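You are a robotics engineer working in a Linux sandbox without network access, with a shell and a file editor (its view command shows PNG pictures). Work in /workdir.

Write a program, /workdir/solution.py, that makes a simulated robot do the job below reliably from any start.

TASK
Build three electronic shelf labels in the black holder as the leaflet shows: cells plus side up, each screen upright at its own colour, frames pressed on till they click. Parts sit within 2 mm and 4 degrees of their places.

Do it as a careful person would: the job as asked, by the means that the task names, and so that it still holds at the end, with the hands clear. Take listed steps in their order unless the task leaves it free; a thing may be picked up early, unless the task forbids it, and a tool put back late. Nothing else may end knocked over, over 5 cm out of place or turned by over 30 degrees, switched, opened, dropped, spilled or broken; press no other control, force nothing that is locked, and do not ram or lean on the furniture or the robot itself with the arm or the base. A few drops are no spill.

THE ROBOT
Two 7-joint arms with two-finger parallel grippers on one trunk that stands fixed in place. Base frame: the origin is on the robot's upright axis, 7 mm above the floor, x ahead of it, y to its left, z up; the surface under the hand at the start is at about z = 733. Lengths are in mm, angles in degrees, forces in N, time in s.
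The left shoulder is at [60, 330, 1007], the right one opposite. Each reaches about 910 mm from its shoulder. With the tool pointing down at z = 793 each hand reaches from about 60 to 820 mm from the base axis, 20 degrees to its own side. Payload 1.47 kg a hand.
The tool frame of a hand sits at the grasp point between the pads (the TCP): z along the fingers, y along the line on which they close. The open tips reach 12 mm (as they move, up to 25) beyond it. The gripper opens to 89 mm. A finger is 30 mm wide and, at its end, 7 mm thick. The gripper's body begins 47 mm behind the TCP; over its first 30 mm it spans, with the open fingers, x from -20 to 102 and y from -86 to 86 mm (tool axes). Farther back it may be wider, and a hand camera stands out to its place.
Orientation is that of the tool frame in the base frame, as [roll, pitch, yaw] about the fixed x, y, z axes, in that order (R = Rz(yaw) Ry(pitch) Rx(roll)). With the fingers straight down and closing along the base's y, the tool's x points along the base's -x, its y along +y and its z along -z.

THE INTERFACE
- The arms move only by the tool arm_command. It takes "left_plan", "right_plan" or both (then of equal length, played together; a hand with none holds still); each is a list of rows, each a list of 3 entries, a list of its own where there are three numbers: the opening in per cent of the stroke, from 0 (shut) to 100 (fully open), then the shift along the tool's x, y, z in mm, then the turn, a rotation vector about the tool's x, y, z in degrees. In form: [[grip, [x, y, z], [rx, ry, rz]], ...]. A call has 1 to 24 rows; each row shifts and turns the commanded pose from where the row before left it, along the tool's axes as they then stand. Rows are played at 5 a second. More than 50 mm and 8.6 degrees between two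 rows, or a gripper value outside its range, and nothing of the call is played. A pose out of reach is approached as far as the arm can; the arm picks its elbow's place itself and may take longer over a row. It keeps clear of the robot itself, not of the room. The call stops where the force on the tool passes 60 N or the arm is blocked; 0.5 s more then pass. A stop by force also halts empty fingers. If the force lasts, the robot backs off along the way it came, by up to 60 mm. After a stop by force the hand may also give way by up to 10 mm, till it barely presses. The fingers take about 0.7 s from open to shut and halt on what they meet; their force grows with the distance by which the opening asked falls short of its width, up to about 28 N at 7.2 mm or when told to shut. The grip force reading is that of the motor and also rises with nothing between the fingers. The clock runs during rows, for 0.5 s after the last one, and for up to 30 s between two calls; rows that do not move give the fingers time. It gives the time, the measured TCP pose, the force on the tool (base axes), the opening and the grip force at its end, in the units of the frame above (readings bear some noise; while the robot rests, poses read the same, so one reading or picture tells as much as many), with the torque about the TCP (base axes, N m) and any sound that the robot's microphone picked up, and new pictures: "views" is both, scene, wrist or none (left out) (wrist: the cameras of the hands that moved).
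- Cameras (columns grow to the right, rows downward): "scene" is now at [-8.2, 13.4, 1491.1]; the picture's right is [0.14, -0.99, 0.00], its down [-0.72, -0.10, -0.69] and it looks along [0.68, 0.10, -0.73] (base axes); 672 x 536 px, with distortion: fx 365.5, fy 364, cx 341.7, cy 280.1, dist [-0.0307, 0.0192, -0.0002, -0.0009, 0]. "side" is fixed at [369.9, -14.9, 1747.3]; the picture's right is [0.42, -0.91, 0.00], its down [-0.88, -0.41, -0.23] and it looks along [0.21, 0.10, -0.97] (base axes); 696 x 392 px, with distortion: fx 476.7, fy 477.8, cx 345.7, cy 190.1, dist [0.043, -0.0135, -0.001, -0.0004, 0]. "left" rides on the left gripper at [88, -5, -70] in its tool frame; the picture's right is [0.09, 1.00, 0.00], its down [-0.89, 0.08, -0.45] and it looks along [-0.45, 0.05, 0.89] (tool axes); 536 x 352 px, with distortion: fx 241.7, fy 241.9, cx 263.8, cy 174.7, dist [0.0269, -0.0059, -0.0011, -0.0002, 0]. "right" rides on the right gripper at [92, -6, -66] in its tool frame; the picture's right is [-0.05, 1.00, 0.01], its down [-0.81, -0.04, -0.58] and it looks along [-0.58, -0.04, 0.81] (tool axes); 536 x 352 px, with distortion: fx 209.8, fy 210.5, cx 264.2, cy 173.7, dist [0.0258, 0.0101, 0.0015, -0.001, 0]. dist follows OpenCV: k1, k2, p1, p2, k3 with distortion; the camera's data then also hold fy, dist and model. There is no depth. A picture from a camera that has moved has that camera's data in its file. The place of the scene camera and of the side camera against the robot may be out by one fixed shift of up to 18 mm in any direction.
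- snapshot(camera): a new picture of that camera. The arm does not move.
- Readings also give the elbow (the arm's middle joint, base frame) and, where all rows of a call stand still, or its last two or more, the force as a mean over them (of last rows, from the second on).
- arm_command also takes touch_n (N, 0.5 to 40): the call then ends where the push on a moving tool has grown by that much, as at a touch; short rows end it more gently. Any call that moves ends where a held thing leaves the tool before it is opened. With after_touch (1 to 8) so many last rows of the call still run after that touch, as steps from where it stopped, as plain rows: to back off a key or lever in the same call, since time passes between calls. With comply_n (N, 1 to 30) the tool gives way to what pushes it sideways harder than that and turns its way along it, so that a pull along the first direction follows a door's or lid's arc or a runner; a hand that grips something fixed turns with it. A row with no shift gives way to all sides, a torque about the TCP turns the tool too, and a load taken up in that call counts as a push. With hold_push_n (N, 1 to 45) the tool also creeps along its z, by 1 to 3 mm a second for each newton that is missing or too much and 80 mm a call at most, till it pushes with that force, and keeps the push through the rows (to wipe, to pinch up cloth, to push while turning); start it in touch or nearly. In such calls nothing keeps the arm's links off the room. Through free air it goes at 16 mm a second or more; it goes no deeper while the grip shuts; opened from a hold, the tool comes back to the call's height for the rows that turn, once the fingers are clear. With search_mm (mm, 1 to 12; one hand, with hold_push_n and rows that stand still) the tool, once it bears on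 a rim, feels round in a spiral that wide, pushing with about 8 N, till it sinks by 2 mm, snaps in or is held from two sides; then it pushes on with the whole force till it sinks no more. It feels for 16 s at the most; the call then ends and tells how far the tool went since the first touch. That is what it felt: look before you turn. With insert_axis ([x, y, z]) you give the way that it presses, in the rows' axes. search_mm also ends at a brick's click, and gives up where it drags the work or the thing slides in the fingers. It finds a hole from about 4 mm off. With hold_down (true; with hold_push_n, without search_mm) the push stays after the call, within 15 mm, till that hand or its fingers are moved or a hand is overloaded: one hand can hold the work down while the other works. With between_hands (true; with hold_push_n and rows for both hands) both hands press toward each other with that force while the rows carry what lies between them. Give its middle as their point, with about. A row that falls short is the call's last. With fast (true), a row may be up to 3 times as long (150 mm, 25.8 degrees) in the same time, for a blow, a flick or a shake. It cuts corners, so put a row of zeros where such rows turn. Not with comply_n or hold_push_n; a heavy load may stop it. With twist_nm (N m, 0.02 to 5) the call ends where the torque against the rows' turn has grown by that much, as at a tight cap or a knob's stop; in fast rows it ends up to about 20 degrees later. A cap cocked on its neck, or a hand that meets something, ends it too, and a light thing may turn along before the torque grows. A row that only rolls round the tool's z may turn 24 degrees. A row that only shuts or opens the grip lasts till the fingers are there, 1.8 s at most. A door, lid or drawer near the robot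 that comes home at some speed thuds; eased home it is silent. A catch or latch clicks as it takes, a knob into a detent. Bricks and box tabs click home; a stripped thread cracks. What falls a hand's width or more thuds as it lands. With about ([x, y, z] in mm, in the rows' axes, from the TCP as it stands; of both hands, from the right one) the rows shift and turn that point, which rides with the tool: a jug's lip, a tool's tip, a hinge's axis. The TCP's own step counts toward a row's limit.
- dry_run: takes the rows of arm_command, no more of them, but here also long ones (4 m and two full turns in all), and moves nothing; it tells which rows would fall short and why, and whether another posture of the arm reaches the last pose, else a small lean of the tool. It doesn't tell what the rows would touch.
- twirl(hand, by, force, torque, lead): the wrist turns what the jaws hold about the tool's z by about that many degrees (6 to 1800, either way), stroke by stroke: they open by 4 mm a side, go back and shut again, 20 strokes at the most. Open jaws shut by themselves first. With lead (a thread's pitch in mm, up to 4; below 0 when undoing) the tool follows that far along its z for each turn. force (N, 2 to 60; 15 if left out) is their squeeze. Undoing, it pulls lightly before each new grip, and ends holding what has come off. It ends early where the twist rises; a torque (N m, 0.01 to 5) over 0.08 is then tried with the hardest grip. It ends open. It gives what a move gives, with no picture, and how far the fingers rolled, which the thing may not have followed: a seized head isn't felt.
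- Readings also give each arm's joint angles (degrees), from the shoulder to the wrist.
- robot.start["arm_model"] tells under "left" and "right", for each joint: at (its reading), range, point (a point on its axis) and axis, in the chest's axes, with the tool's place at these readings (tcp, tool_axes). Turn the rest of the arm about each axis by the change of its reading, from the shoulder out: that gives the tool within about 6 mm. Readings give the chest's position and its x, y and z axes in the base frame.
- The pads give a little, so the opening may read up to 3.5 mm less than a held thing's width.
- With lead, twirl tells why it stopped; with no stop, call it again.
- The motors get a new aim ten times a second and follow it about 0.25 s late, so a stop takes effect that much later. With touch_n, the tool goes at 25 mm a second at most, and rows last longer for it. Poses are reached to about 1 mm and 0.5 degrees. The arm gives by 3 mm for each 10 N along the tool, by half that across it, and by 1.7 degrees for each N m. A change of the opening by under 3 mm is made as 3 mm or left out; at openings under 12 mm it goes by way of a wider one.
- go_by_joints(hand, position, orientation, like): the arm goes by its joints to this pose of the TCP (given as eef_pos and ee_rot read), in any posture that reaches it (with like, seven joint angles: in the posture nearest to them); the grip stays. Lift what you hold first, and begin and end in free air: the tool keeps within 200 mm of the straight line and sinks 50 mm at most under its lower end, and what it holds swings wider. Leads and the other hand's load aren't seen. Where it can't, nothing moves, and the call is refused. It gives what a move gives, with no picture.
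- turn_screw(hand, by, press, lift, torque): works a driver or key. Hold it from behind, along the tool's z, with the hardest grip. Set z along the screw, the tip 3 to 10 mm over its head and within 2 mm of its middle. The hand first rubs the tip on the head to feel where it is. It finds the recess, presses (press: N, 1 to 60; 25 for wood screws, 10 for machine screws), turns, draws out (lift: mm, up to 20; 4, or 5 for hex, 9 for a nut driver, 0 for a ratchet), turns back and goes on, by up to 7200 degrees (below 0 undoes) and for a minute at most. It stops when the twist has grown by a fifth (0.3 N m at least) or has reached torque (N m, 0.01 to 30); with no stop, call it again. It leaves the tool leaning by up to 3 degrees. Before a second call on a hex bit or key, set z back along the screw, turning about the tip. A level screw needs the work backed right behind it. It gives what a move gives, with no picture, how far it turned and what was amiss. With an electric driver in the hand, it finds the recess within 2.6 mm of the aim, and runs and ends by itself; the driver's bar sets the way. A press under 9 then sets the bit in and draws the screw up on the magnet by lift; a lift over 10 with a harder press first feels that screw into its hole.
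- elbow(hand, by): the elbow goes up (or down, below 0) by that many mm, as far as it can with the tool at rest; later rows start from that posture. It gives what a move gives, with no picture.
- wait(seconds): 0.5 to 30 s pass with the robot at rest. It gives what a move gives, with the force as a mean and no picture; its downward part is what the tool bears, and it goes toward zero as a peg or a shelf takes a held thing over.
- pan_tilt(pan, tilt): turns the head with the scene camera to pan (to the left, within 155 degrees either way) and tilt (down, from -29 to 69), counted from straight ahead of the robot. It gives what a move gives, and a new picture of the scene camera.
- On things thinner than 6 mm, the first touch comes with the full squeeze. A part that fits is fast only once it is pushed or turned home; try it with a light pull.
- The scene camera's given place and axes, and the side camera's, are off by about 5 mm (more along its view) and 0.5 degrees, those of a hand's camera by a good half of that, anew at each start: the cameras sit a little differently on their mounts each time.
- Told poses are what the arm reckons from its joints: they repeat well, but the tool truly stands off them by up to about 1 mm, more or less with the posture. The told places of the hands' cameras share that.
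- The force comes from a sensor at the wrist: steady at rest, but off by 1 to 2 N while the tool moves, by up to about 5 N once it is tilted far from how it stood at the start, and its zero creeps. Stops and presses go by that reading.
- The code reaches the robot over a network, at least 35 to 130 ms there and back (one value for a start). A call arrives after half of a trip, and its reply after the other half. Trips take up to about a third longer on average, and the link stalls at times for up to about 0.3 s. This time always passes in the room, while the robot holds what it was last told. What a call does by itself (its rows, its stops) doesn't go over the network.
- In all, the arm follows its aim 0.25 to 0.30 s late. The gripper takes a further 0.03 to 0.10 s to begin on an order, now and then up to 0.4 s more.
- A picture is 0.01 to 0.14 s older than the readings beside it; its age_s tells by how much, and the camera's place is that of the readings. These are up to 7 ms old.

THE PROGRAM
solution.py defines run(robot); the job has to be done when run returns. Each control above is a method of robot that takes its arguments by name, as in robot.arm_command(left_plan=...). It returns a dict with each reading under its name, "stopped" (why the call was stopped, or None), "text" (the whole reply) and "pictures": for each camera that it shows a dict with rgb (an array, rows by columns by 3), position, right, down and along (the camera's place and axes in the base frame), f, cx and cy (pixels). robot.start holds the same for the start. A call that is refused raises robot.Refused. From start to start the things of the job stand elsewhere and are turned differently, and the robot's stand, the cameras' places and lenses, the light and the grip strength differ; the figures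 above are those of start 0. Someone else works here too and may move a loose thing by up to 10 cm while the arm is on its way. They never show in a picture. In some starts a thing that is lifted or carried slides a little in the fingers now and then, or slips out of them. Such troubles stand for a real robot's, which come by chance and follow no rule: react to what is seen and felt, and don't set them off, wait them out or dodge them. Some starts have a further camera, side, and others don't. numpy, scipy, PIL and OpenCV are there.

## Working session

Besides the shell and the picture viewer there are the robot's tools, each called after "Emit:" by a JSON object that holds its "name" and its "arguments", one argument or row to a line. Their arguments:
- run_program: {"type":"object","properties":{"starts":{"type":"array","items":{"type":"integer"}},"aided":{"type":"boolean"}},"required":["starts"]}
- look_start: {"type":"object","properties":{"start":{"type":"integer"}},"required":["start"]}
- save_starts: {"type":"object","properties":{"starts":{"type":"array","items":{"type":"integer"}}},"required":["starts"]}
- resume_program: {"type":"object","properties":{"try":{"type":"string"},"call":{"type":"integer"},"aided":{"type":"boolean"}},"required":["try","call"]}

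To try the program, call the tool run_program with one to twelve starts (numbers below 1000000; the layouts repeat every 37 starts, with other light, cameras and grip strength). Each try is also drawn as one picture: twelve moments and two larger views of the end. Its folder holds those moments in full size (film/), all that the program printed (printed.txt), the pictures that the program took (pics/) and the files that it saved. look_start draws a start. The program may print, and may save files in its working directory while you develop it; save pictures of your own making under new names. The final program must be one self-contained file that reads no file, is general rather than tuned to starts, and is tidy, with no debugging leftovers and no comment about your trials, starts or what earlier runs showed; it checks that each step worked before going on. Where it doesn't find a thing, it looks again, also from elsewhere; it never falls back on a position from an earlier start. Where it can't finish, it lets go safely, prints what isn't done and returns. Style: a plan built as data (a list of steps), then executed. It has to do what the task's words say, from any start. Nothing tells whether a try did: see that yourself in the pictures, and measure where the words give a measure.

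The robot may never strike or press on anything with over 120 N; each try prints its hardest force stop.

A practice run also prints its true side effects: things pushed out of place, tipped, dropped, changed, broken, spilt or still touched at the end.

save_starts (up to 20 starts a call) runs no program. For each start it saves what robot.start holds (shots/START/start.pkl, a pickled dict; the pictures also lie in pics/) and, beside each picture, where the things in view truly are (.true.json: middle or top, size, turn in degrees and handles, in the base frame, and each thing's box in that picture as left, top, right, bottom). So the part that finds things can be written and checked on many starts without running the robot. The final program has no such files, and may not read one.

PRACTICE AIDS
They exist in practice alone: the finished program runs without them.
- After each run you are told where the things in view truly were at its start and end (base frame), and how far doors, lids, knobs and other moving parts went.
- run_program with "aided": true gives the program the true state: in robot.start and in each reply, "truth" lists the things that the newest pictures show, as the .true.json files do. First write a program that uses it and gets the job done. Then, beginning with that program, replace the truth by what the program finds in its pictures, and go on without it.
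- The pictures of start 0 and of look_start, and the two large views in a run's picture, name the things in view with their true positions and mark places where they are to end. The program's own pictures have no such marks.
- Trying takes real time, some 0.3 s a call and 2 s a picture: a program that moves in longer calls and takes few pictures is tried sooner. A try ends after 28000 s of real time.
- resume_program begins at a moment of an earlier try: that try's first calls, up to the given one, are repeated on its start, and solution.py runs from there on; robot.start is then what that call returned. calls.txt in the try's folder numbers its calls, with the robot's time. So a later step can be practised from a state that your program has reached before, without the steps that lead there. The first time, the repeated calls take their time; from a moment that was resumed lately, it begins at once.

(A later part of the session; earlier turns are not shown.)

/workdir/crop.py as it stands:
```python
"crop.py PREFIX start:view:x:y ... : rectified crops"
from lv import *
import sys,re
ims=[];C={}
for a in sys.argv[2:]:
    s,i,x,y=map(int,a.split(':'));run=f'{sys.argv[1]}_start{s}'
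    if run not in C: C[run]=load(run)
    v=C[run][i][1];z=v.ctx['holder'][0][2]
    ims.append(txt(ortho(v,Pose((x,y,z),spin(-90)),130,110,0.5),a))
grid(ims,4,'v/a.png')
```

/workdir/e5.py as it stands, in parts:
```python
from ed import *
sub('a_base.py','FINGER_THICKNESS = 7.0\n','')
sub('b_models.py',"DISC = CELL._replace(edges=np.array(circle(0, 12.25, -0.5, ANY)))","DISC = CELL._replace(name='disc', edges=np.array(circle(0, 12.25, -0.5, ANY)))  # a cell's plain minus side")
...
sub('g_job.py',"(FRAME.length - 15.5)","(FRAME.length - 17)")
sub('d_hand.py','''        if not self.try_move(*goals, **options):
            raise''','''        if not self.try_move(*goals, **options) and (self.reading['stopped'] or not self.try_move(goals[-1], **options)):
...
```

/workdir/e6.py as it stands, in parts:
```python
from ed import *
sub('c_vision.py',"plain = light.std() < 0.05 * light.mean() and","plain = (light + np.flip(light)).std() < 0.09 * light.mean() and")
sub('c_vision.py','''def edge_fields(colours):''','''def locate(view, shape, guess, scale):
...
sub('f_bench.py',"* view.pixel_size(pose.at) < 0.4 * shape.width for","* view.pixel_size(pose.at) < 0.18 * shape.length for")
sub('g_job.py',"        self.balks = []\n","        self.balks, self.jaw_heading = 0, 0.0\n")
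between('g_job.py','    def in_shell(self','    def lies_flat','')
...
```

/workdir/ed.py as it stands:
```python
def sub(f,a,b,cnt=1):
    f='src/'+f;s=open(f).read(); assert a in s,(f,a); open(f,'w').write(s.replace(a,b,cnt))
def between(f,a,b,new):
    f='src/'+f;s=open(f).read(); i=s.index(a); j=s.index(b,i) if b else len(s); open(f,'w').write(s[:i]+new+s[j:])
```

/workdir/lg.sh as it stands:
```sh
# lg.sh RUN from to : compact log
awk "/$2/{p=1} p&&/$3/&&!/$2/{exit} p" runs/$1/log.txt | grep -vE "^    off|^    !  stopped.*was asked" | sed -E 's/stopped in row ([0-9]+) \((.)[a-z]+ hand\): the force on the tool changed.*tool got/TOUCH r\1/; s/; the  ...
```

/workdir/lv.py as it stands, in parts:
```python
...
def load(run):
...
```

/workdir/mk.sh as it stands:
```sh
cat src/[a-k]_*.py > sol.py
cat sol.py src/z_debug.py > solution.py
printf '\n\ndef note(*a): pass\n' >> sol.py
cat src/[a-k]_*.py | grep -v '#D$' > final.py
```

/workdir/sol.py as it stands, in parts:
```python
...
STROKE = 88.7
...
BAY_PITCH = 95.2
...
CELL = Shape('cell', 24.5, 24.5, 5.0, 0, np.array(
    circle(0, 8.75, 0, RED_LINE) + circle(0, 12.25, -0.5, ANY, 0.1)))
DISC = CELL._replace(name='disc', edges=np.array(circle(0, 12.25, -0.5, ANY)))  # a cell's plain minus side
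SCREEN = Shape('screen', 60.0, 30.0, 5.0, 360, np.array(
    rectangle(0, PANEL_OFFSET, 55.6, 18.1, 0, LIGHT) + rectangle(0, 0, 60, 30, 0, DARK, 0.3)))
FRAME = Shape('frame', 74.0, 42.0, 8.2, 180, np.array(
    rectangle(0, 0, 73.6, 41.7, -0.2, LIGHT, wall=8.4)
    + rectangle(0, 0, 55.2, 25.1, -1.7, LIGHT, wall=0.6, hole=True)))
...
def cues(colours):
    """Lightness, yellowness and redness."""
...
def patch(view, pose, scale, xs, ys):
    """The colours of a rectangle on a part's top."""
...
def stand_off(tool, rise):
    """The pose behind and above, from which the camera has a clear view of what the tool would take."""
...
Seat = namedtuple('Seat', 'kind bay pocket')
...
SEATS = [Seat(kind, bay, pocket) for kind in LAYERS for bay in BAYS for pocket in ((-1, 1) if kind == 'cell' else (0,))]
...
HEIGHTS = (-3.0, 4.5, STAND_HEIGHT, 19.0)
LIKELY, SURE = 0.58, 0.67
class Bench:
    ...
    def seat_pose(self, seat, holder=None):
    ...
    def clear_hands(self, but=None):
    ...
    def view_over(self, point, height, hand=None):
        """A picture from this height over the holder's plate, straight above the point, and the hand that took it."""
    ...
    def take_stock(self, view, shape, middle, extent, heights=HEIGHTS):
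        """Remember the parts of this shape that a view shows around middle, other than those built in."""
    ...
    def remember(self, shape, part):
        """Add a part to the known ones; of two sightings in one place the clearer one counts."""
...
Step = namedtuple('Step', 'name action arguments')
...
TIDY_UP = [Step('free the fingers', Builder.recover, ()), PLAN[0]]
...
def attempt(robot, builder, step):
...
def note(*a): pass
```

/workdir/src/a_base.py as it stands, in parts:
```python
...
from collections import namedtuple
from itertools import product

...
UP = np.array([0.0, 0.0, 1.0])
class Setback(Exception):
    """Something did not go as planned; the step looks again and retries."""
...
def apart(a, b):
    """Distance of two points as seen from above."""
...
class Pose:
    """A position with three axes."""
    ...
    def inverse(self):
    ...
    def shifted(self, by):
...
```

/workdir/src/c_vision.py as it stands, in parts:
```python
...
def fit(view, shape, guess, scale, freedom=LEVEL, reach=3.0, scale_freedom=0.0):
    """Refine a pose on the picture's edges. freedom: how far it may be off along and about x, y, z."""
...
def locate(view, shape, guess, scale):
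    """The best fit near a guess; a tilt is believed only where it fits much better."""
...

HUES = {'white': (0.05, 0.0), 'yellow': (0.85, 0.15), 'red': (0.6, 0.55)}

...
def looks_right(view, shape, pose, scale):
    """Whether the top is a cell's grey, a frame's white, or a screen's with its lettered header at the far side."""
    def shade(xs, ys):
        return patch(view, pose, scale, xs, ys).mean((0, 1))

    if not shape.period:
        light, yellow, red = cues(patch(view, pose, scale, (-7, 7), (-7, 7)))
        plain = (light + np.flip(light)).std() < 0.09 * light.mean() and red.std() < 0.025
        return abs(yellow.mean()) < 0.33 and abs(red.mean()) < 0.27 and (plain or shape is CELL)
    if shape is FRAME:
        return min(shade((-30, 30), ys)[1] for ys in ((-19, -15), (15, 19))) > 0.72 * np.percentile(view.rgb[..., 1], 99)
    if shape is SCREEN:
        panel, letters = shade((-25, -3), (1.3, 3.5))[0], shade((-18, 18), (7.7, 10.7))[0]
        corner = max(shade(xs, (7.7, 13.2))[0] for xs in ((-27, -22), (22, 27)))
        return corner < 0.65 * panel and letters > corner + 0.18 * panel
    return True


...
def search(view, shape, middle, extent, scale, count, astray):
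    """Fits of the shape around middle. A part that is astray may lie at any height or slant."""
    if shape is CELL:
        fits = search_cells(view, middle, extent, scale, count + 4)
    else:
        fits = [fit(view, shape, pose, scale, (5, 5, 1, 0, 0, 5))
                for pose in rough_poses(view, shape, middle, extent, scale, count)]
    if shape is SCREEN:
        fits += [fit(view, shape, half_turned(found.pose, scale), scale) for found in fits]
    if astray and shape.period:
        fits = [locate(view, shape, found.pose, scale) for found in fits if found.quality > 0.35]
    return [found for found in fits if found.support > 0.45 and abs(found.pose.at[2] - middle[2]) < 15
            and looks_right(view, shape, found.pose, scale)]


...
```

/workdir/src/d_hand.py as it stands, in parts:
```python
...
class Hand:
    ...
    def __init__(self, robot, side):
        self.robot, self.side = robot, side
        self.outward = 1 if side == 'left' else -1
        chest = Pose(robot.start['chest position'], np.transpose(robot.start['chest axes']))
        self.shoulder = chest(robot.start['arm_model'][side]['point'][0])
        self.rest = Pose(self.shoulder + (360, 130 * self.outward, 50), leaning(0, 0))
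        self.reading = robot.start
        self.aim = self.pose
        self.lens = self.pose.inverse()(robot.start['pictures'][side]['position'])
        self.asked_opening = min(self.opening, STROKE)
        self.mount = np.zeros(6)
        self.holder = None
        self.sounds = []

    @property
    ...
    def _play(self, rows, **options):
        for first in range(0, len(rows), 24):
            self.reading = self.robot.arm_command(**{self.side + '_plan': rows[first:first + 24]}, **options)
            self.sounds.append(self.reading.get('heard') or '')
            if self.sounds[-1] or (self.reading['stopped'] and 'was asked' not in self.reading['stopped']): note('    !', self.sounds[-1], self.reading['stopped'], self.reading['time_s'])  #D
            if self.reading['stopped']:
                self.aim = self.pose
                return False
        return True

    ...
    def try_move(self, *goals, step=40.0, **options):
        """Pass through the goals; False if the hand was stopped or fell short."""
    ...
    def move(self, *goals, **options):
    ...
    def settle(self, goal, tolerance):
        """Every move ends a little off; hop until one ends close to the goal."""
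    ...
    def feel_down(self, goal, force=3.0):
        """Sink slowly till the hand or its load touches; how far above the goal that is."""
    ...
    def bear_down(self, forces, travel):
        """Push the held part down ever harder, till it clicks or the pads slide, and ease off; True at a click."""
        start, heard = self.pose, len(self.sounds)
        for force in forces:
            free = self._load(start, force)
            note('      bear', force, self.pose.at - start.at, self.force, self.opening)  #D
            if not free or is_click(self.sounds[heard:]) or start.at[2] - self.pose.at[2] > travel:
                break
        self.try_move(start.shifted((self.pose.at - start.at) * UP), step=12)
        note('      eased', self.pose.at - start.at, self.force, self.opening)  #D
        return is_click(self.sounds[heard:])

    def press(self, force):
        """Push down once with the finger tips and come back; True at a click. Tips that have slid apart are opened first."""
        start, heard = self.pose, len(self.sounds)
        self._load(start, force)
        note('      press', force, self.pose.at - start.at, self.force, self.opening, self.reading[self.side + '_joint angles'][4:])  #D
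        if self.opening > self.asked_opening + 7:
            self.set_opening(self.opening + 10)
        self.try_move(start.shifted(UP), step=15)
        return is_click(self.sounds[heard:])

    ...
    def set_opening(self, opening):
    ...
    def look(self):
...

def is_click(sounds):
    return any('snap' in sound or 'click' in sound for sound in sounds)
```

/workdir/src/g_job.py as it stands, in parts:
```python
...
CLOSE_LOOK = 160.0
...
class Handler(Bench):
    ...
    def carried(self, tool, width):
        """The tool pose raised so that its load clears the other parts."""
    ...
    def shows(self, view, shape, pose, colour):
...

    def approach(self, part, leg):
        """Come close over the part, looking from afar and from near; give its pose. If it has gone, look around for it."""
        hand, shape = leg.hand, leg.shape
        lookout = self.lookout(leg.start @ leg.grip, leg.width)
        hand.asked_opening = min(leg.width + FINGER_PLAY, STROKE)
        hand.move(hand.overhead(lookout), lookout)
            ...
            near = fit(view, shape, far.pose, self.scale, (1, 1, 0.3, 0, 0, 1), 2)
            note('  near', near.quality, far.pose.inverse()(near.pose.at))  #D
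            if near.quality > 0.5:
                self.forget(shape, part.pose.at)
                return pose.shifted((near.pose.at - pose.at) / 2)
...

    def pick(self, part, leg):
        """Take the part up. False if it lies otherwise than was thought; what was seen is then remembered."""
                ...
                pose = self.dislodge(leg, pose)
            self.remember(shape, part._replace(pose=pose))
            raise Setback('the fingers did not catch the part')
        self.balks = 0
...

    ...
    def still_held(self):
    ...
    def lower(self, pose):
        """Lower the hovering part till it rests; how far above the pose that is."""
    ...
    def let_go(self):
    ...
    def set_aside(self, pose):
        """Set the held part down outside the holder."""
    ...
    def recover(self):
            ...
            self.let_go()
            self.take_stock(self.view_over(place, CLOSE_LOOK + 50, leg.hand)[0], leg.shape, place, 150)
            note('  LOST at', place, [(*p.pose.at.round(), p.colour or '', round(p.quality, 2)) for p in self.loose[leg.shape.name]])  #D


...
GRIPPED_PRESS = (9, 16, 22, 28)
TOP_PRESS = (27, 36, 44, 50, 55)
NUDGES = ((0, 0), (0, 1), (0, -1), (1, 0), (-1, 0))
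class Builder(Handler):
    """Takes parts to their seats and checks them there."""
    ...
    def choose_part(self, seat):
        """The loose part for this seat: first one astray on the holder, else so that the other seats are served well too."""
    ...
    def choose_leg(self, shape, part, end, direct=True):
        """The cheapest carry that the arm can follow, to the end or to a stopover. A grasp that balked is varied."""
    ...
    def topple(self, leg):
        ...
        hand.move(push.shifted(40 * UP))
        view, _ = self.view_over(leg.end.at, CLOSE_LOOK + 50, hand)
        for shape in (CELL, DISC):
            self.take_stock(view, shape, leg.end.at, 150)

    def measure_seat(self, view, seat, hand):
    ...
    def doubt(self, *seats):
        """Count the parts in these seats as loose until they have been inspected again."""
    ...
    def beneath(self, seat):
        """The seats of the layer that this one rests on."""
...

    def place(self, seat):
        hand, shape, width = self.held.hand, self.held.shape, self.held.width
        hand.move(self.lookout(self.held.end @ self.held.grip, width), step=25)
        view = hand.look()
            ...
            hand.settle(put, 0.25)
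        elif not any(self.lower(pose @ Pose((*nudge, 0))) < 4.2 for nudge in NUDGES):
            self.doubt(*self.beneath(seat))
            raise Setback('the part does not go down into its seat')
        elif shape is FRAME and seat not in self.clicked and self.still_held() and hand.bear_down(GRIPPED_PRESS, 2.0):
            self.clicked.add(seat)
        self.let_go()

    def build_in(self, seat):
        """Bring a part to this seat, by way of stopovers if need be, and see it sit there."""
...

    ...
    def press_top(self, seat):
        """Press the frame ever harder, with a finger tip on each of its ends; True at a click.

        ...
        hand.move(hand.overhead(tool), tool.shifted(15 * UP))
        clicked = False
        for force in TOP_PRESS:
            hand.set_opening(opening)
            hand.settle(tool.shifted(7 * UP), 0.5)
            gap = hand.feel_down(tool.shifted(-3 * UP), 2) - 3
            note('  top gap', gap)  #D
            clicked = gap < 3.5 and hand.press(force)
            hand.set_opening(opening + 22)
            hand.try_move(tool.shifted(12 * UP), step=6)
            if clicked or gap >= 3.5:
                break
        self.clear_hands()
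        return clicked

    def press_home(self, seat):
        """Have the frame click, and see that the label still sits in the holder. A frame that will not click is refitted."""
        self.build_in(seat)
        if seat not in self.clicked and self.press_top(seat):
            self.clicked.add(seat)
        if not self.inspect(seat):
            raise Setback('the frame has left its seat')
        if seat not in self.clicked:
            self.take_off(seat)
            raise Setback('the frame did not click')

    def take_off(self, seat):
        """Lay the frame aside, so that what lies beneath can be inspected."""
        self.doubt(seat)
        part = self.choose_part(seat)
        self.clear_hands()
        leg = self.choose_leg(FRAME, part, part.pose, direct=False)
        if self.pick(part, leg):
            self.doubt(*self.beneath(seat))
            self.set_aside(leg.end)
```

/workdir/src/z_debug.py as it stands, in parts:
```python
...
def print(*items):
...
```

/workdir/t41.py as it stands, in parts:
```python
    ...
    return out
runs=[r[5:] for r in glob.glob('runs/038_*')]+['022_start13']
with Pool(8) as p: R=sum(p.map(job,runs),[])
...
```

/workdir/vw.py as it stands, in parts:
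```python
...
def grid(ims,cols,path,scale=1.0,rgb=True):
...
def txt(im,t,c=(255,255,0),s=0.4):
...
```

```bash
cd /workdir; for r in 22 29 34 35; do echo == $r; python inj.py 042_start$r 3 620; done; python inj.py 042_start25 4 800 | head -1
```

```text
== 22
cell u 0.00 [753. 146. 777.] v84 LOST  [(753,147,740,0.76),(633,475,756,0.6)] l20@753,146 v85 c0.95 h-4 t0 grip-0.42 d4.64 SEA T[2.47 0.37 0.37] l20@632,474 v90 c0.16 h-7 t0 >>no such part is to be  >>no such part is to be  >>no such part is to be  l20@541,214 v106 c0.99 h11 t0 grip0.37 d4.14

== 29
cell u 0.69 [609. -152. 774.] v77 LOST  [(579,-204,735,0.86)] l20@579,-203 v78 c0.94 h-3 t0 met -2.68 DISLODGE [-16.85 14.14 >>! r25@562,-190 v81 c0.90 h-5 t0 grip-0.21 d3.04 SEA T[0.39 -0.11] >>no such part is to be  v95 cell seen [(610,252,0.69),(543,-61,0.63)] l20@610,252 v96 c0.90 h4 t0 l20@543,-60 v98 c0.37 h-22 t0 >>no such part is to be  >>no such part is to be  r20@543,19 v109 c0.97 h11 t0 grip-0.08 d4.44

== 34
cell u 0.43 [693. 90. 792.] v45 LOST  [(652,122,768,0.98),(599,106,768,0.97),(645,-343,768,0.88),(745,-298,768,0.87),(700,-320,768,0.85),(702,94,753,0.78)] l20@701,94 v46 c0.95 h-0 t0 met 0.04 DISLODGE [20.67 7.52 0 >>! l25@722,101 v49 c0.13 h0 t0 l25@708,94 v50 c0.94 h-3 t0 met -2.15 >>! l25@708,94 v52 c0.95 h-2 t0 met 0.91 DISLODGE [22. 0. 0.] >>! r35@730,94 v55 c0.94 h-7 t0 r30@651,122 v57 c0.98 h8 t0 grip-0.27 d7.07 SEA T[2.84 0.64 0.94 0.84] r20@599,105 v62 c0.98 h9 t0 grip-0.27 d6.73

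cell u 0.00 [756. 27. 788.] v93 LOST  [(754,25,752,0.72),(612,76,753,0.7)] l25@754,24 v94 c0.94 h-2 t0 grip-0.27 d4.88 SEA T[2.23 0.43 0.53] r20@611,75 v99 c0.88 h-7 t0 r20@624,-366 v101 c0.77 h-5 t0 >>no such part is to be  v107 cell seen [(610,73,0.8)] r20@610,72 v108 c0.87 h-6 t0 v114 cell seen [(611,76,0.91),(534,-71,0.63)] v114 disc seen [(617,-363,0.73)] r20@611,75 v115 c0.96 h-2 t20 met -1.27 DISLODGE [-3.82 -21.67 >>! r25@606,51 v118 c0.06 h-1 t0 r25@611,72 v119 c0.95 h-6 t0 met 2.52 >>! r25@611,72 v121 c0.95 h-6 t0 met 3.84 DISLODGE [20.67 7.52 0 >>! l35@633,78 v124 c0.17 h-0 t0 l35@618,76 v125 c0.96 h-3

cell u 0.00 [619. 71. 789.] v127 LOST  [(597,68,753,0.79),(534,-71,753,0.63)] r20@597,68 v128 c0.94 h-5 t0 met 2.28 DISLODGE [-3.82 -21.67 >>! r25@591,45 v131 c0.95 h-6 t0 grip-0.27 d4.21 SEA T[0.84 0.44 0.74 0.64] r20@534,-71 v136 c0.29 h-19 t0 r20@616,-362 v137 c0.87 h-0 t24 >>no such part is to be  v143 cell seen [(622,-148,0.59)] v143 disc seen [(616,-364,0.68)] r20@622,-147 v144 c0.13 h20 t0 r20@616,-363 v145 c0.85 h-2 t23 >>no such part is to be  >>no such part is to be  r20@544,44 v152 c0.99 h10 t0 grip0.25 d4.90

== 35
cell u 0.00 [712. 104. 782.] v80 LOST  [(712,104,746,0.74)] r30@712,104 v81 c0.94 h-4 t0 grip-0.53 d4.06 SEA T[1.11 0.21] >>no such part is to be  >>no such part is to be  >>no such part is to be  r20@588,-97 v101 c0.99 h13 t0 grip-0.23 d4.27

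frame u 0.48 [550. -218. 783.] v127 LOST  [(515,-270,751,0.98)] r20@515,-269 v128 c0.73 h-0 t0 met 0.91 >>! r25@514,-269 v130 c0.72 h-0 t0 met 0.89 >>! r20@514,-269 v132 c0.74 h-0 t0 met -2.94 >>! r25@515,-269 v134 c0.68 h-0 t0 met 1.18 >>! r25@515,-269 v136 c0.71 h-0 t0 met 0.86 >>! r20@515,-269 v138 c0.77 h-0 t0 met -2.79 >>! r25@516,-269 v140 c0.73 h-0 t0 met 1.00 >>! SEA

cell u 0.38 [698. 156. 776.] v45 LOST  [(638,185,752,0.96),(698,151,737,0.96),(576,191,752,0.88),(746,-291,752,0.86),(806,-292,752,0.86),(689,-288,752,0.82)] l20@638,185 v46 c0.98 h10 t0 grip-0.22 d6.34 SEA T[0.12 0.02] l20@697,151 v51 c0.95 h2 t0 met -2.94 DISLODGE [22. 0. 0.] >>! l20@719,150 v54 c0.95 h-4 t0 met -2.05 >>! l25@717,146 v56 c0.95 h-4 t0 met 3.12 DISLODGE [22. 0. 0.] >>! l25@739,146 v59 c0.93 h-4 t0 met -0.67 >>! l25@739,146 v61 c0.93 h-4 t0 met 1.54 DISLODGE [22. 0. 0.] >>! l30@760,147 v64 c0.92 h-4 t0 met -0.46 >>! l25@760,148 v66 c0.92 h-4 t0 grip-0.22 d4.25
```

```bash
cd /workdir; python crop.py 042 22:94:594:-65 29:96:610:250 29:97:610:250 34:50:708:94 34:55:730:94 34:56:730:94 34:99:611:75 34:100:611:75 34:137:620:-364 35:89:736:-158 35:128:505:-269 25:59:739:146; grep -A2 "view 97\]" runs/042_start29/log.txt | cut -c1-100;  grep -A1 "view 56\]\|view 100\]\|view 109\]\|view 138\]\|view 102\]" runs/042_start34/log.txt | cut -c1-100
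```

```text
  [view 97] approach 861.00
  near 0.43 [-0.65 -1.01  0.02]
  leg left cost 0.10 lean 20.00 twist 19.82 [543.33 -60.84 743.43] [ 609.59 -130.18  746.87]
  [view 56] approach 501.50
  near 0.02 [ 0.13  0.07 -0.  ]
--
  [view 100] approach 941.50
  near 0.42 [ 0.01 -1.55  0.07]
--
  [view 102] approach 956.20
  near 0.30 [ 0.56 -1.4   0.03]
--
  [view 109] approach 1010.60
  near 0.43 [-0.04 -1.14  0.05]
--
  [view 138] approach 1330.30
  near 0.36 [ 0.64 -0.23 -0.  ]
```

View /workdir/v/a.png

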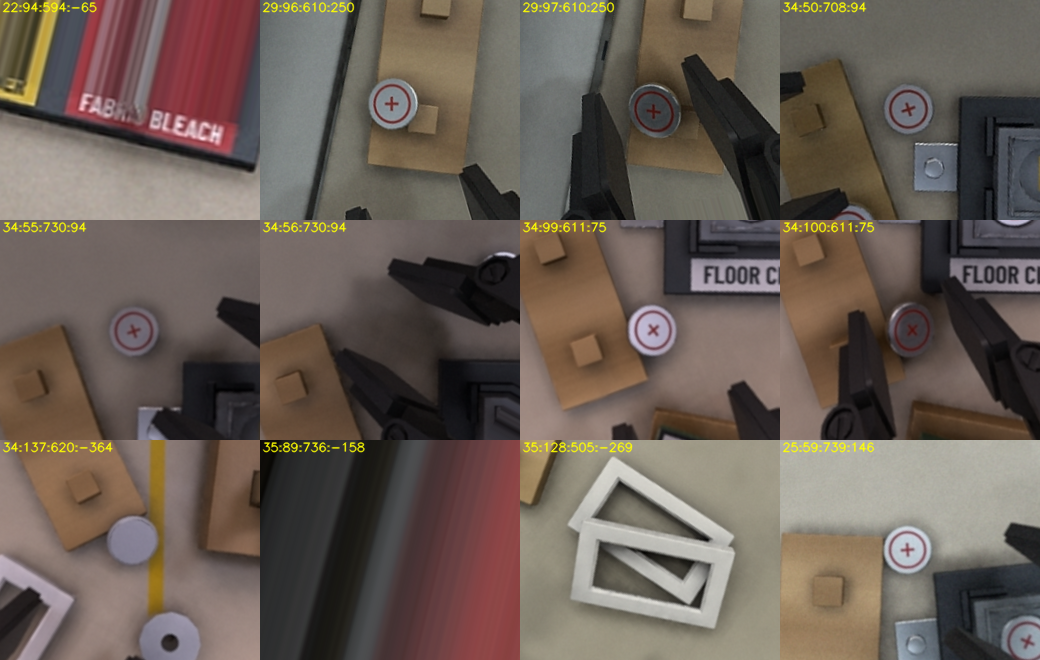

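```bash
cd /workdir; python crop.py 042 22:95:594:-65 22:93:594:-65 35:90:736:-158 35:95:736:-158
```

```text
(no output)
```

View /workdir/v/a.png

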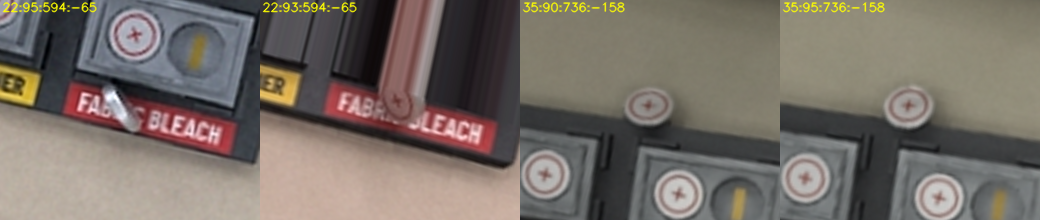

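```bash
cd /workdir; cat > e7.py <<'E'
from ed import *
sub('c_vision.py','''    if astray and shape.period:
        fits = [locate(view, shape, found.pose, scale) for found in fits if found.quality > 0.35]
''','''    if astray:
        fits += [locate(view, shape, found.pose, scale) for found in fits if found.quality > 0.3]
''')
sub('g_job.py','''            note('  near', near.quality, far.pose.inverse()(near.pose.at))  #D
            if near.quality > 0.5:
''','''            if near.quality < 0.5:
                near = locate(view, shape, far.pose, self.scale)
            note('  near', near.quality, far.pose.inverse()(near.pose.at))  #D
            if near.quality > 0.5 and apart(near.pose.at, pose.at) < 4:
''')
sub('g_job.py','''            self.remember(shape, part._replace(pose=pose))
            raise Setback('the fingers did not''','''            self.remember(shape, part._replace(pose=pose, quality=LIKELY))
            hand.move(self.carried(hand.aim, leg.width), step=8)
            self.look_around(pose.at, hand, shape)
            raise Setback('the fingers did not''')
sub('g_job.py',"self.take_stock(self.view_over(place, CLOSE_LOOK + 50, leg.hand)[0], leg.shape, place, 150)","self.look_around(place, leg.hand, leg.shape)")
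sub('g_job.py','''        view, _ = self.view_over(leg.end.at, CLOSE_LOOK + 50, hand)
        for shape in (CELL, DISC):
            self.take_stock(view, shape, leg.end.at, 150)
''','''        self.look_around(leg.end.at, hand, CELL, DISC)
''')
sub('g_job.py','''    def approach(self''','''    def look_around(self, point, hand, *shapes):
        view, _ = self.view_over(point, CLOSE_LOOK + 50, hand)
        for shape in shapes:
            self.take_stock(view, shape, point, 150)

    def approach(self''')
# clicks
sub('d_hand.py','''        self.sounds = []
''','''        self.clicks = 0
''')
sub('d_hand.py','''            self.sounds.append(self.reading.get('heard') or '')
            if self.sounds[-1] or (''','''            self.clicks += any(word in str(self.reading.get('heard')) for word in ('snap', 'click'))
            if self.reading.get('heard') or (''')
sub('d_hand.py',"note('    !', self.sounds[-1],","note('    !', self.reading.get('heard') or '',")
sub('d_hand.py','''and ease off; True at a click."""
        start, heard = self.pose, len(self.sounds)''','''and ease off."""
        start, clicks = self.pose, self.clicks''')
sub('d_hand.py',"if not free or is_click(self.sounds[heard:]) or","if not free or self.clicks > clicks or")
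sub('d_hand.py',"        return is_click(self.sounds[heard:])\n","",2)
sub('d_hand.py','''and come back; True at a click. Tips that have slid apart are opened first."""
        start, heard = self.pose, len(self.sounds)''','''and come back. Tips that have slid apart are opened first."""
        start = self.pose''')
between('d_hand.py','\n\ndef is_click',None,'')
between('g_job.py','''        elif not any(self.lower(pose @''','    def build_in','''        else:
            with self.listening(seat, hand):
                if not any(self.lower(pose @ Pose((*nudge, 0))) < 4.2 for nudge in NUDGES):
                    self.doubt(*self.beneath(seat))
                    raise Setback('the part does not go down into its seat')
        with self.listening(seat, hand):
            if shape is FRAME and seat not in self.clicked and self.still_held():
                hand.bear_down(GRIPPED_PRESS, 2.0)
            self.let_go()

''')
sub('g_job.py','''    def place(self''','''    @contextmanager
    def listening(self, seat, hand):
        """Note it if the part in this seat clicks while the hand works on it."""
        clicks = hand.clicks
        try:
            yield
        finally:
            if hand.clicks > clicks and seat.kind == 'frame':
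                self.clicked.add(seat)

    def place(self''')
sub('a_base.py','from itertools','from contextlib import contextmanager\nfrom itertools')
sub('g_job.py',"on each of its ends; True at a click.","on each of its ends, till it clicks.")
between('g_job.py','''        clicked = False
''','    def press_home','''        for force in TOP_PRESS:
            with self.listening(seat, hand):
                hand.set_opening(opening)
                hand.settle(tool.shifted(7 * UP), 0.5)
                gap = hand.feel_down(tool.shifted(-3 * UP), 2) - 3
                note('  top gap', gap)  #D
                if gap < 3.5:
                    hand.press(force)
                hand.set_opening(opening + 22)
                hand.try_move(tool.shifted(12 * UP), step=6)
            if seat in self.clicked or gap >= 3.5:
                break
        self.clear_hands()

''')
sub('g_job.py','''        if seat not in self.clicked and self.press_top(seat):
            self.clicked.add(seat)
''','''        if seat not in self.clicked:
            self.press_top(seat)
''')
between('g_job.py','    def take_off',None,'''    def take_off(self, seat):
        """Lay the frame aside, so that what lies beneath can be inspected. If the screen comes along, it is fast after all."""
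        self.doubt(seat)
        part = self.choose_part(seat)
        self.clear_hands()
        leg = self.choose_leg(FRAME, part, part.pose, direct=False)
        if not self.pick(part, leg):
            return
        leg.hand.move(stand_off(leg.hand.aim, 0), step=25)
        view = leg.hand.look()
        pose = view.tool @ (self.held.start @ self.held.grip).inverse() @ self.seat_pose(seat._replace(kind='screen'), leg.hand.holder)
        screen = fit(view, SCREEN, pose, self.scale, (1, 1, 1, 2, 0, 1))
        note('  came along', screen.quality, pose.inverse()(screen.pose.at))  #D
        if screen.quality > LIKELY and self.shows(view, SCREEN, screen.pose, self.colours[seat.bay]):
            self.clicked.add(seat)
            self.held = self.held._replace(end=self.held.start)
            self.place(seat)
            self.doubt(seat)
        else:
            self.doubt(*self.beneath(seat))
            self.set_aside(leg.end)
''')
E
python e7.py; sh mk.sh; grep -n "sounds\|is_click" src/*.py; cat > t44.py <<'E'
from lv import *
import re,time
def cal(run):
    m=re.search(r'^cal (\w+) \d+ touch \S+ \[(.*?)\] \[(.*?)\] (\S+) (\S+)',open(f'runs/{run}/log.txt').read(),re.M);return float(m[3].split()[2]),float(m[5])/100
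for run,idx in(('042_start35',(90,95)),('042_start22',(95,)),('042_start29',(91,92))):
    V=load(run);z,k=cal(run)
    for i in idx:
        v=V[i][1];t=time.time();R=[]
        for h in HEIGHTS: R+=[f for f in search(v,CELL,np.append(v.camera.at[:2],z+h),290,k,13,True) if f.quality>.55]
        R.sort(key=lambda f:-f.quality);U=[]
        for f in R:
            if all(apart(f.pose.at,u.pose.at)>20 for u in U):U.append(f)
        print(run,i,round(time.time()-t,1),*['%.2f %s t%d|'%(f.quality,(f.pose.at-(0,0,z)).astype(int),f.pose.tilt) for f in U])
for run,i,xy in(('042_start29',96,(610,252,4)),('042_start34',99,(611,75,-6)),('042_start34',108,(611,75,-6))):
    V=load(run);z,k=cal(run);far=locate(V[i][1],CELL,Pose(np.add(xy,(0,0,z))),k);near=locate(V[i+1][1],CELL,far.pose,k)
    print(far.quality,far.pose.at,far.pose.tilt,near.quality,near.pose.at,near.pose.tilt)
E
python t44.py
```

```text
042_start35 90 5.1 0.94 [708 -74  -3] t0| 0.93 [ 704 -104   -2] t0| 0.92 [ 693 -173    3] t0| 0.91 [717  -6  -2] t0| 0.90 [719  14   6] t0| 0.78 [ 740 -155   -5] t27|
042_start35 95 5.2 0.93 [ 701 -104   -2] t0| 0.93 [715  -6  -3] t0| 0.93 [ 691 -171   -3] t0| 0.92 [705 -75  -3] t0| 0.91 [719  16   3] t0| 0.83 [ 738 -155   -5] t26| 0.59 [621  19   2] t19|
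042_start22 95 5.3 0.97 [649   4  -3] t0| 0.96 [630 -69   6] t0| 0.96 [655  30   5] t0| 0.95 [673 100   4] t0| 0.93 [678 126   9] t0| 0.68 [489 129  12] t27| 0.62 [296 -91  -7] t21|
042_start29 91 4.9 0.95 [652  78   4] t0| 0.95 [633 -14   4] t0| 0.94 [647  50   4] t0| 0.94 [627 -42   4] t0| 0.87 [611 251   2] t19|
042_start29 92 5.2 0.95 [650  50   4] t0| 0.94 [659  75  -2] t0| 0.94 [637 -15   3] t0| 0.91 [631 -43   4] t0| 0.90 [615 250   4] t20| 0.79 [545 -56   9] t18| 0.55 [650 433  -3] t17|
0.900133445521122 [613.24 249.04 743.93] 0.0 0.9520439693752775 [613.14 249.53 747.16] 20.66847282117353
0.8751233588408692 [610.54  73.37 749.37] 0.0 0.9610322197437313 [610.73  73.68 754.43] 20.749758517507026
0.8793674775166002 [610.76  73.73 749.22] 0.0 0.9574087016690659 [610.89  73.35 754.45] 20.537017216745895
```

```bash
cd /workdir; python - <<'E'
from ed import *
between('g_job.py','''        else:
            with self.listening(seat, hand):
                if not any(self.lower''','    def build_in','''        elif not any(self.lower(pose @ Pose((*nudge, 0))) < 4.2 for nudge in NUDGES):
            self.doubt(*self.beneath(seat))
            raise Setback('the part does not go down into its seat')
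        elif shape is FRAME and seat not in self.clicked and hand.clicks == clicks and self.still_held():
            hand.bear_down(GRIPPED_PRESS, 2.0)
        self.let_go()

''')
sub('g_job.py','''        hand, shape, width = self.held.hand, self.held.shape, self.held.width
''','''        hand, shape, width, clicks = self.held.hand, self.held.shape, self.held.width, self.held.hand.clicks
''')
sub('g_job.py','''            self.place(seat)
            if self.inspect''','''            with self.listening(seat, leg.hand):
                self.place(seat)
            if self.inspect''')
E
grep -n " 1661.4 s" runs/042_start25/calls.txt; grep "^frame seen" runs/042_start25/log.txt | head -1
cat > exp/f2.py <<'E'
def experiment(b):
    robot=b.hands[0].robot
    b.filled=set(SEATS);b.clicked={Seat('frame',-1,0)}
    b.free_spots=[np.array(s) for s in ((506,-311),(452,71),(455,187),(527,-135),(521,-36),(612,-260))]; b.surveys=1
    for h in b.hands: h.asked_opening=STROKE
    b.clear_hands()
    for bay in (0,1):
        for step in (Step('off',Builder.take_off,(Seat('frame',bay,0),)),Step('press',Builder.press_home,(Seat('frame',bay,0),))):
            print(step.name,attempt(robot,b,step),len(b.clicked))
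            for c in TIDY_UP: attempt(robot,b,c)
E
python mkexp.py 042_start25 exp/f2.py
```

```text
1100:1100 1661.4 s arm_command
frame seen [(520.0, -36.0, '', 0.97), (526.0, -135.0, '', 0.96), (611.0, -260.0, '', 0.94)]
```

Emit:
{"name": "resume_program", "arguments": {
  "try": "042_start25",
  "call": 1100
}}

```text
start 25: the program ran to its end; ended at 1783 s after 78 calls; force stops 0; side effects: none; picture: runs/043_start25/film.png
truly, at the start (base frame, mm): label back shell middle [456.0, 186.0, 739.0], turned -97.0 degrees; coin cell middle [576.0, 190.0, 749.0], turned 83.0 degrees; coin cell middle [690.0, -288.0, 749.0], turned -108.0 degrees; white price screen middle [593.0, -37.0, 749.0], turned -63.0 degrees; label back shell middle [453.0, 72.0, 739.0], turned -84.0 degrees; coin cell middle [638.0, 185.0, 749.0], turned 88.0 degrees; coin cell middle [747.0, -292.0, 749.0], turned 99.0 degrees; yellow price screen middle [620.0, -133.0, 749.0], turned -88.0 degrees; label back shell middle [508.0, -311.0, 739.0], turned 77.0 degrees; coin cell middle [701.0, 185.0, 749.0], turned -88.0 degrees; coin cell middle [808.0, -292.0, 749.0], turned -55.0 degrees; red price screen middle [574.0, 75.0, 749.0], turned 88.0 degrees; label front frame middle [527.0, -135.0, 737.0], turned -59.0 degrees; label front frame middle [521.0, -36.0, 737.0], turned 95.0 degrees; label front frame middle [612.0, -260.0, 737.0], turned 96.0 degrees; cell board middle [638.0, 187.0, 739.0], turned -94.0 degrees
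truly, at the end (base frame, mm): label back shell middle [697.0, 76.0, 747.0], turned -84.0 degrees; coin cell middle [705.0, -5.0, 747.0], turned 56.0 degrees; coin cell middle [614.0, -274.0, 739.0], turned -75.0 degrees; white price screen middle [698.0, 76.0, 752.0], turned -84.0 degrees; label back shell middle [706.0, -20.0, 747.0], turned -84.0 degrees; coin cell middle [696.0, 91.0, 747.0], turned 67.0 degrees; coin cell middle [707.0, -34.0, 747.0], turned 92.0 degrees; yellow price screen middle [706.0, -20.0, 752.0], turned -84.0 degrees; label back shell middle [612.0, -260.0, 739.0], turned 96.0 degrees; coin cell middle [611.0, -245.0, 739.0], turned -114.0 degrees; coin cell middle [699.0, 62.0, 747.0], turned -30.0 degrees; red price screen middle [613.0, -260.0, 744.0], turned -84.0 degrees; label front frame middle [706.0, -20.0, 754.0], turned -84.0 degrees; label front frame middle [697.0, 76.0, 754.0], turned 96.0 degrees; label front frame middle [612.0, -260.0, 746.0], turned 96.0 degrees; green header board middle [524.0, -510.0, 770.0], turned -82.0 degrees
off True 2
press True 2
off True 2
press: no such part is to be seen
press False 2
```

```bash
cd /workdir; sh lg.sh 043_start25 "" "ZZZ" 130 | head -32; python - <<'E'
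from lv import *
V=load('043_start25');I=[i for i,(t,v) in enumerate(V) if t=='take_off']
grid([txt(V[i][1].rgb,str(i)+V[i][0]) for i in I],2,'v/a.png')
E
```

```text
 leg right cost 8.07 lean 20.00 twist -19.85 [705.75 -20.04 757.97] [612. -260. 740.61]
 [view 0] approach 1668.30
 confirm 0.84 [0.97 0.61 -0.73] h 16.84 0.00
 [view 1] approach 1671.50
 near 0.85 [0.19 0.09 0.51]
 grip 0.04 [0.8 2.2 1.3] depth 5.60
 [view 2] take_off 1679.90
 came along 0.61 [1.49 0.35 -1.34]
 [view 3] place 1681.80
 in hand 0.76 [0.16 0.03 -0.04] [0.62 0.07 -0.03]
 holder 0.90 [0.35 0.29 0.21] shell 0.17 [0.81 0.96 0. ] -0.08
 [view 4] hover 1685.20
 in hand 0.90 [-0.11 -0.2 1.11] [-1.96 0.1 -0.18]
 down [-0.06 0.38 0.3 ] [0.3 0.2 0.3]
>> off True 2
 [view 5] view_over 1706.10
 SEATED frame 0.89 [-0.35 -0.02 -0.16] [0. 0. -0.02]
 [view 6] view_over 1708.20
 SEATED frame 0.89 [-0.34 0.01 -0.11] [0. 0. 0.03]
>> press True 2
 leg right cost 8.03 lean 20.00 twist -12.26 [715.42 -116.76 757.97] [612. -260. 740.61]
 [view 7] approach 1718.70
 confirm 0.98 [0.69 0.34 -0.13] h 17.44 0.00
 [view 8] approach 1722.00
 near 0.85 [-0.28 0.12 0.35]
 grip 0.04 [0. 0.5 -0.4] depth 5.03
 [view 9] take_off 1729.60
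 came along 0.71 [2.4 0.54 -0.3 ]
 down [0.27 0.43 9.21] [0. 0.2 -0.1]
>> off True 2
 [view 10] view_over 1748.40
 NOT SEATED screen 0.08 [-6.63 -1.54 0.02] [0. 0. 1.29]
```

View /workdir/v/a.png

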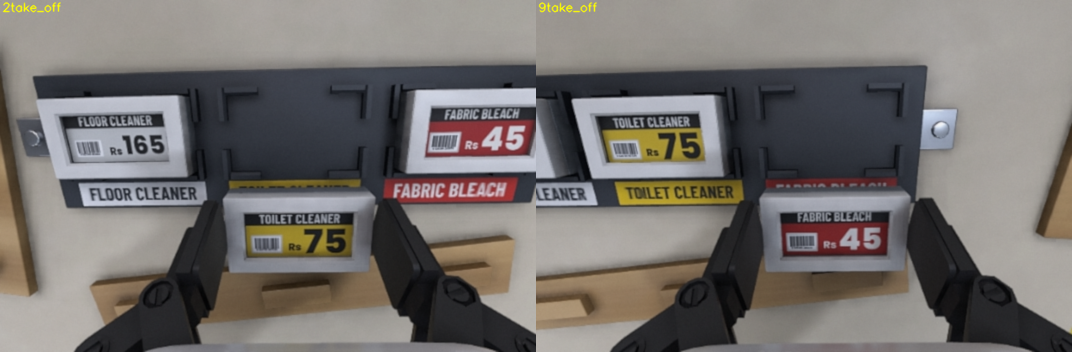

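```bash
cd /workdir; cat > t45.py <<'E'
from lv import *
R={}
for run in [r[5:] for r in glob.glob('runs/038_*')+glob.glob('runs/04[23]_*')]:
    for t,v in load(run):
        c=v.ctx
        if t in('place','take_off') and c['seat'][0] in('frame','shell'):
            k=c['scale'];p=Pose(*c['holder'])@Pose((c['seat'][1]*BAY_PITCH*k,0,8.4*k));b=cues(patch(v,p,k,(-20,20),(-5,10)))[0]
            R.setdefault(c['seat'][0] if run[:3]!='043' else 'whole',[]).append((b+np.flip(b)).std()/2/b.mean())
for k in R: print(k,len(R[k]),np.percentile(R[k],[0,50,100]).round(3).tolist())
E
python t45.py
```

```text
shell 45 [0.009, 0.021, 0.035]
frame 37 [0.159, 0.248, 0.354]
whole 3 [0.01, 0.01, 0.01]
```

```bash
cd /workdir; python - <<'E'
from ed import *
between('c_vision.py','''        light, yellow, red = cues(patch(view, pose, scale, (-7, 7), (-7, 7)))''','''        return abs(yellow.mean())''','''        top = patch(view, pose, scale, (-7, 7), (-7, 7))
        _, yellow, red = cues(top)
        plain = unevenness(top) < 0.045 and red.std() < 0.025
''')
sub('c_vision.py','''HUES = {''','''def unevenness(colours):
    """How much the lightness varies over a patch, an even slope aside."""
    light = cues(colours)[0]
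    return (light + np.flip(light)).std() / (2 * light.mean())


HUES = {''')
between('g_job.py','''        view = leg.hand.look()
        pose = view.tool @ (self.held''','''            self.clicked.add(seat)
            self.held =''','''        bay = self.seat_pose(seat._replace(kind='shell'), leg.hand.holder)
        if unevenness(patch(leg.hand.look(), bay, self.scale, (-20, 20), (-5, 10))) < 0.07:
''')
sub('g_job.py','If the screen comes along, it is fast after all.','If it leaves the bay bare, it is fast after all.')
E
sh mk.sh; cp -r src old/src_044
```

```text
(no output)
```

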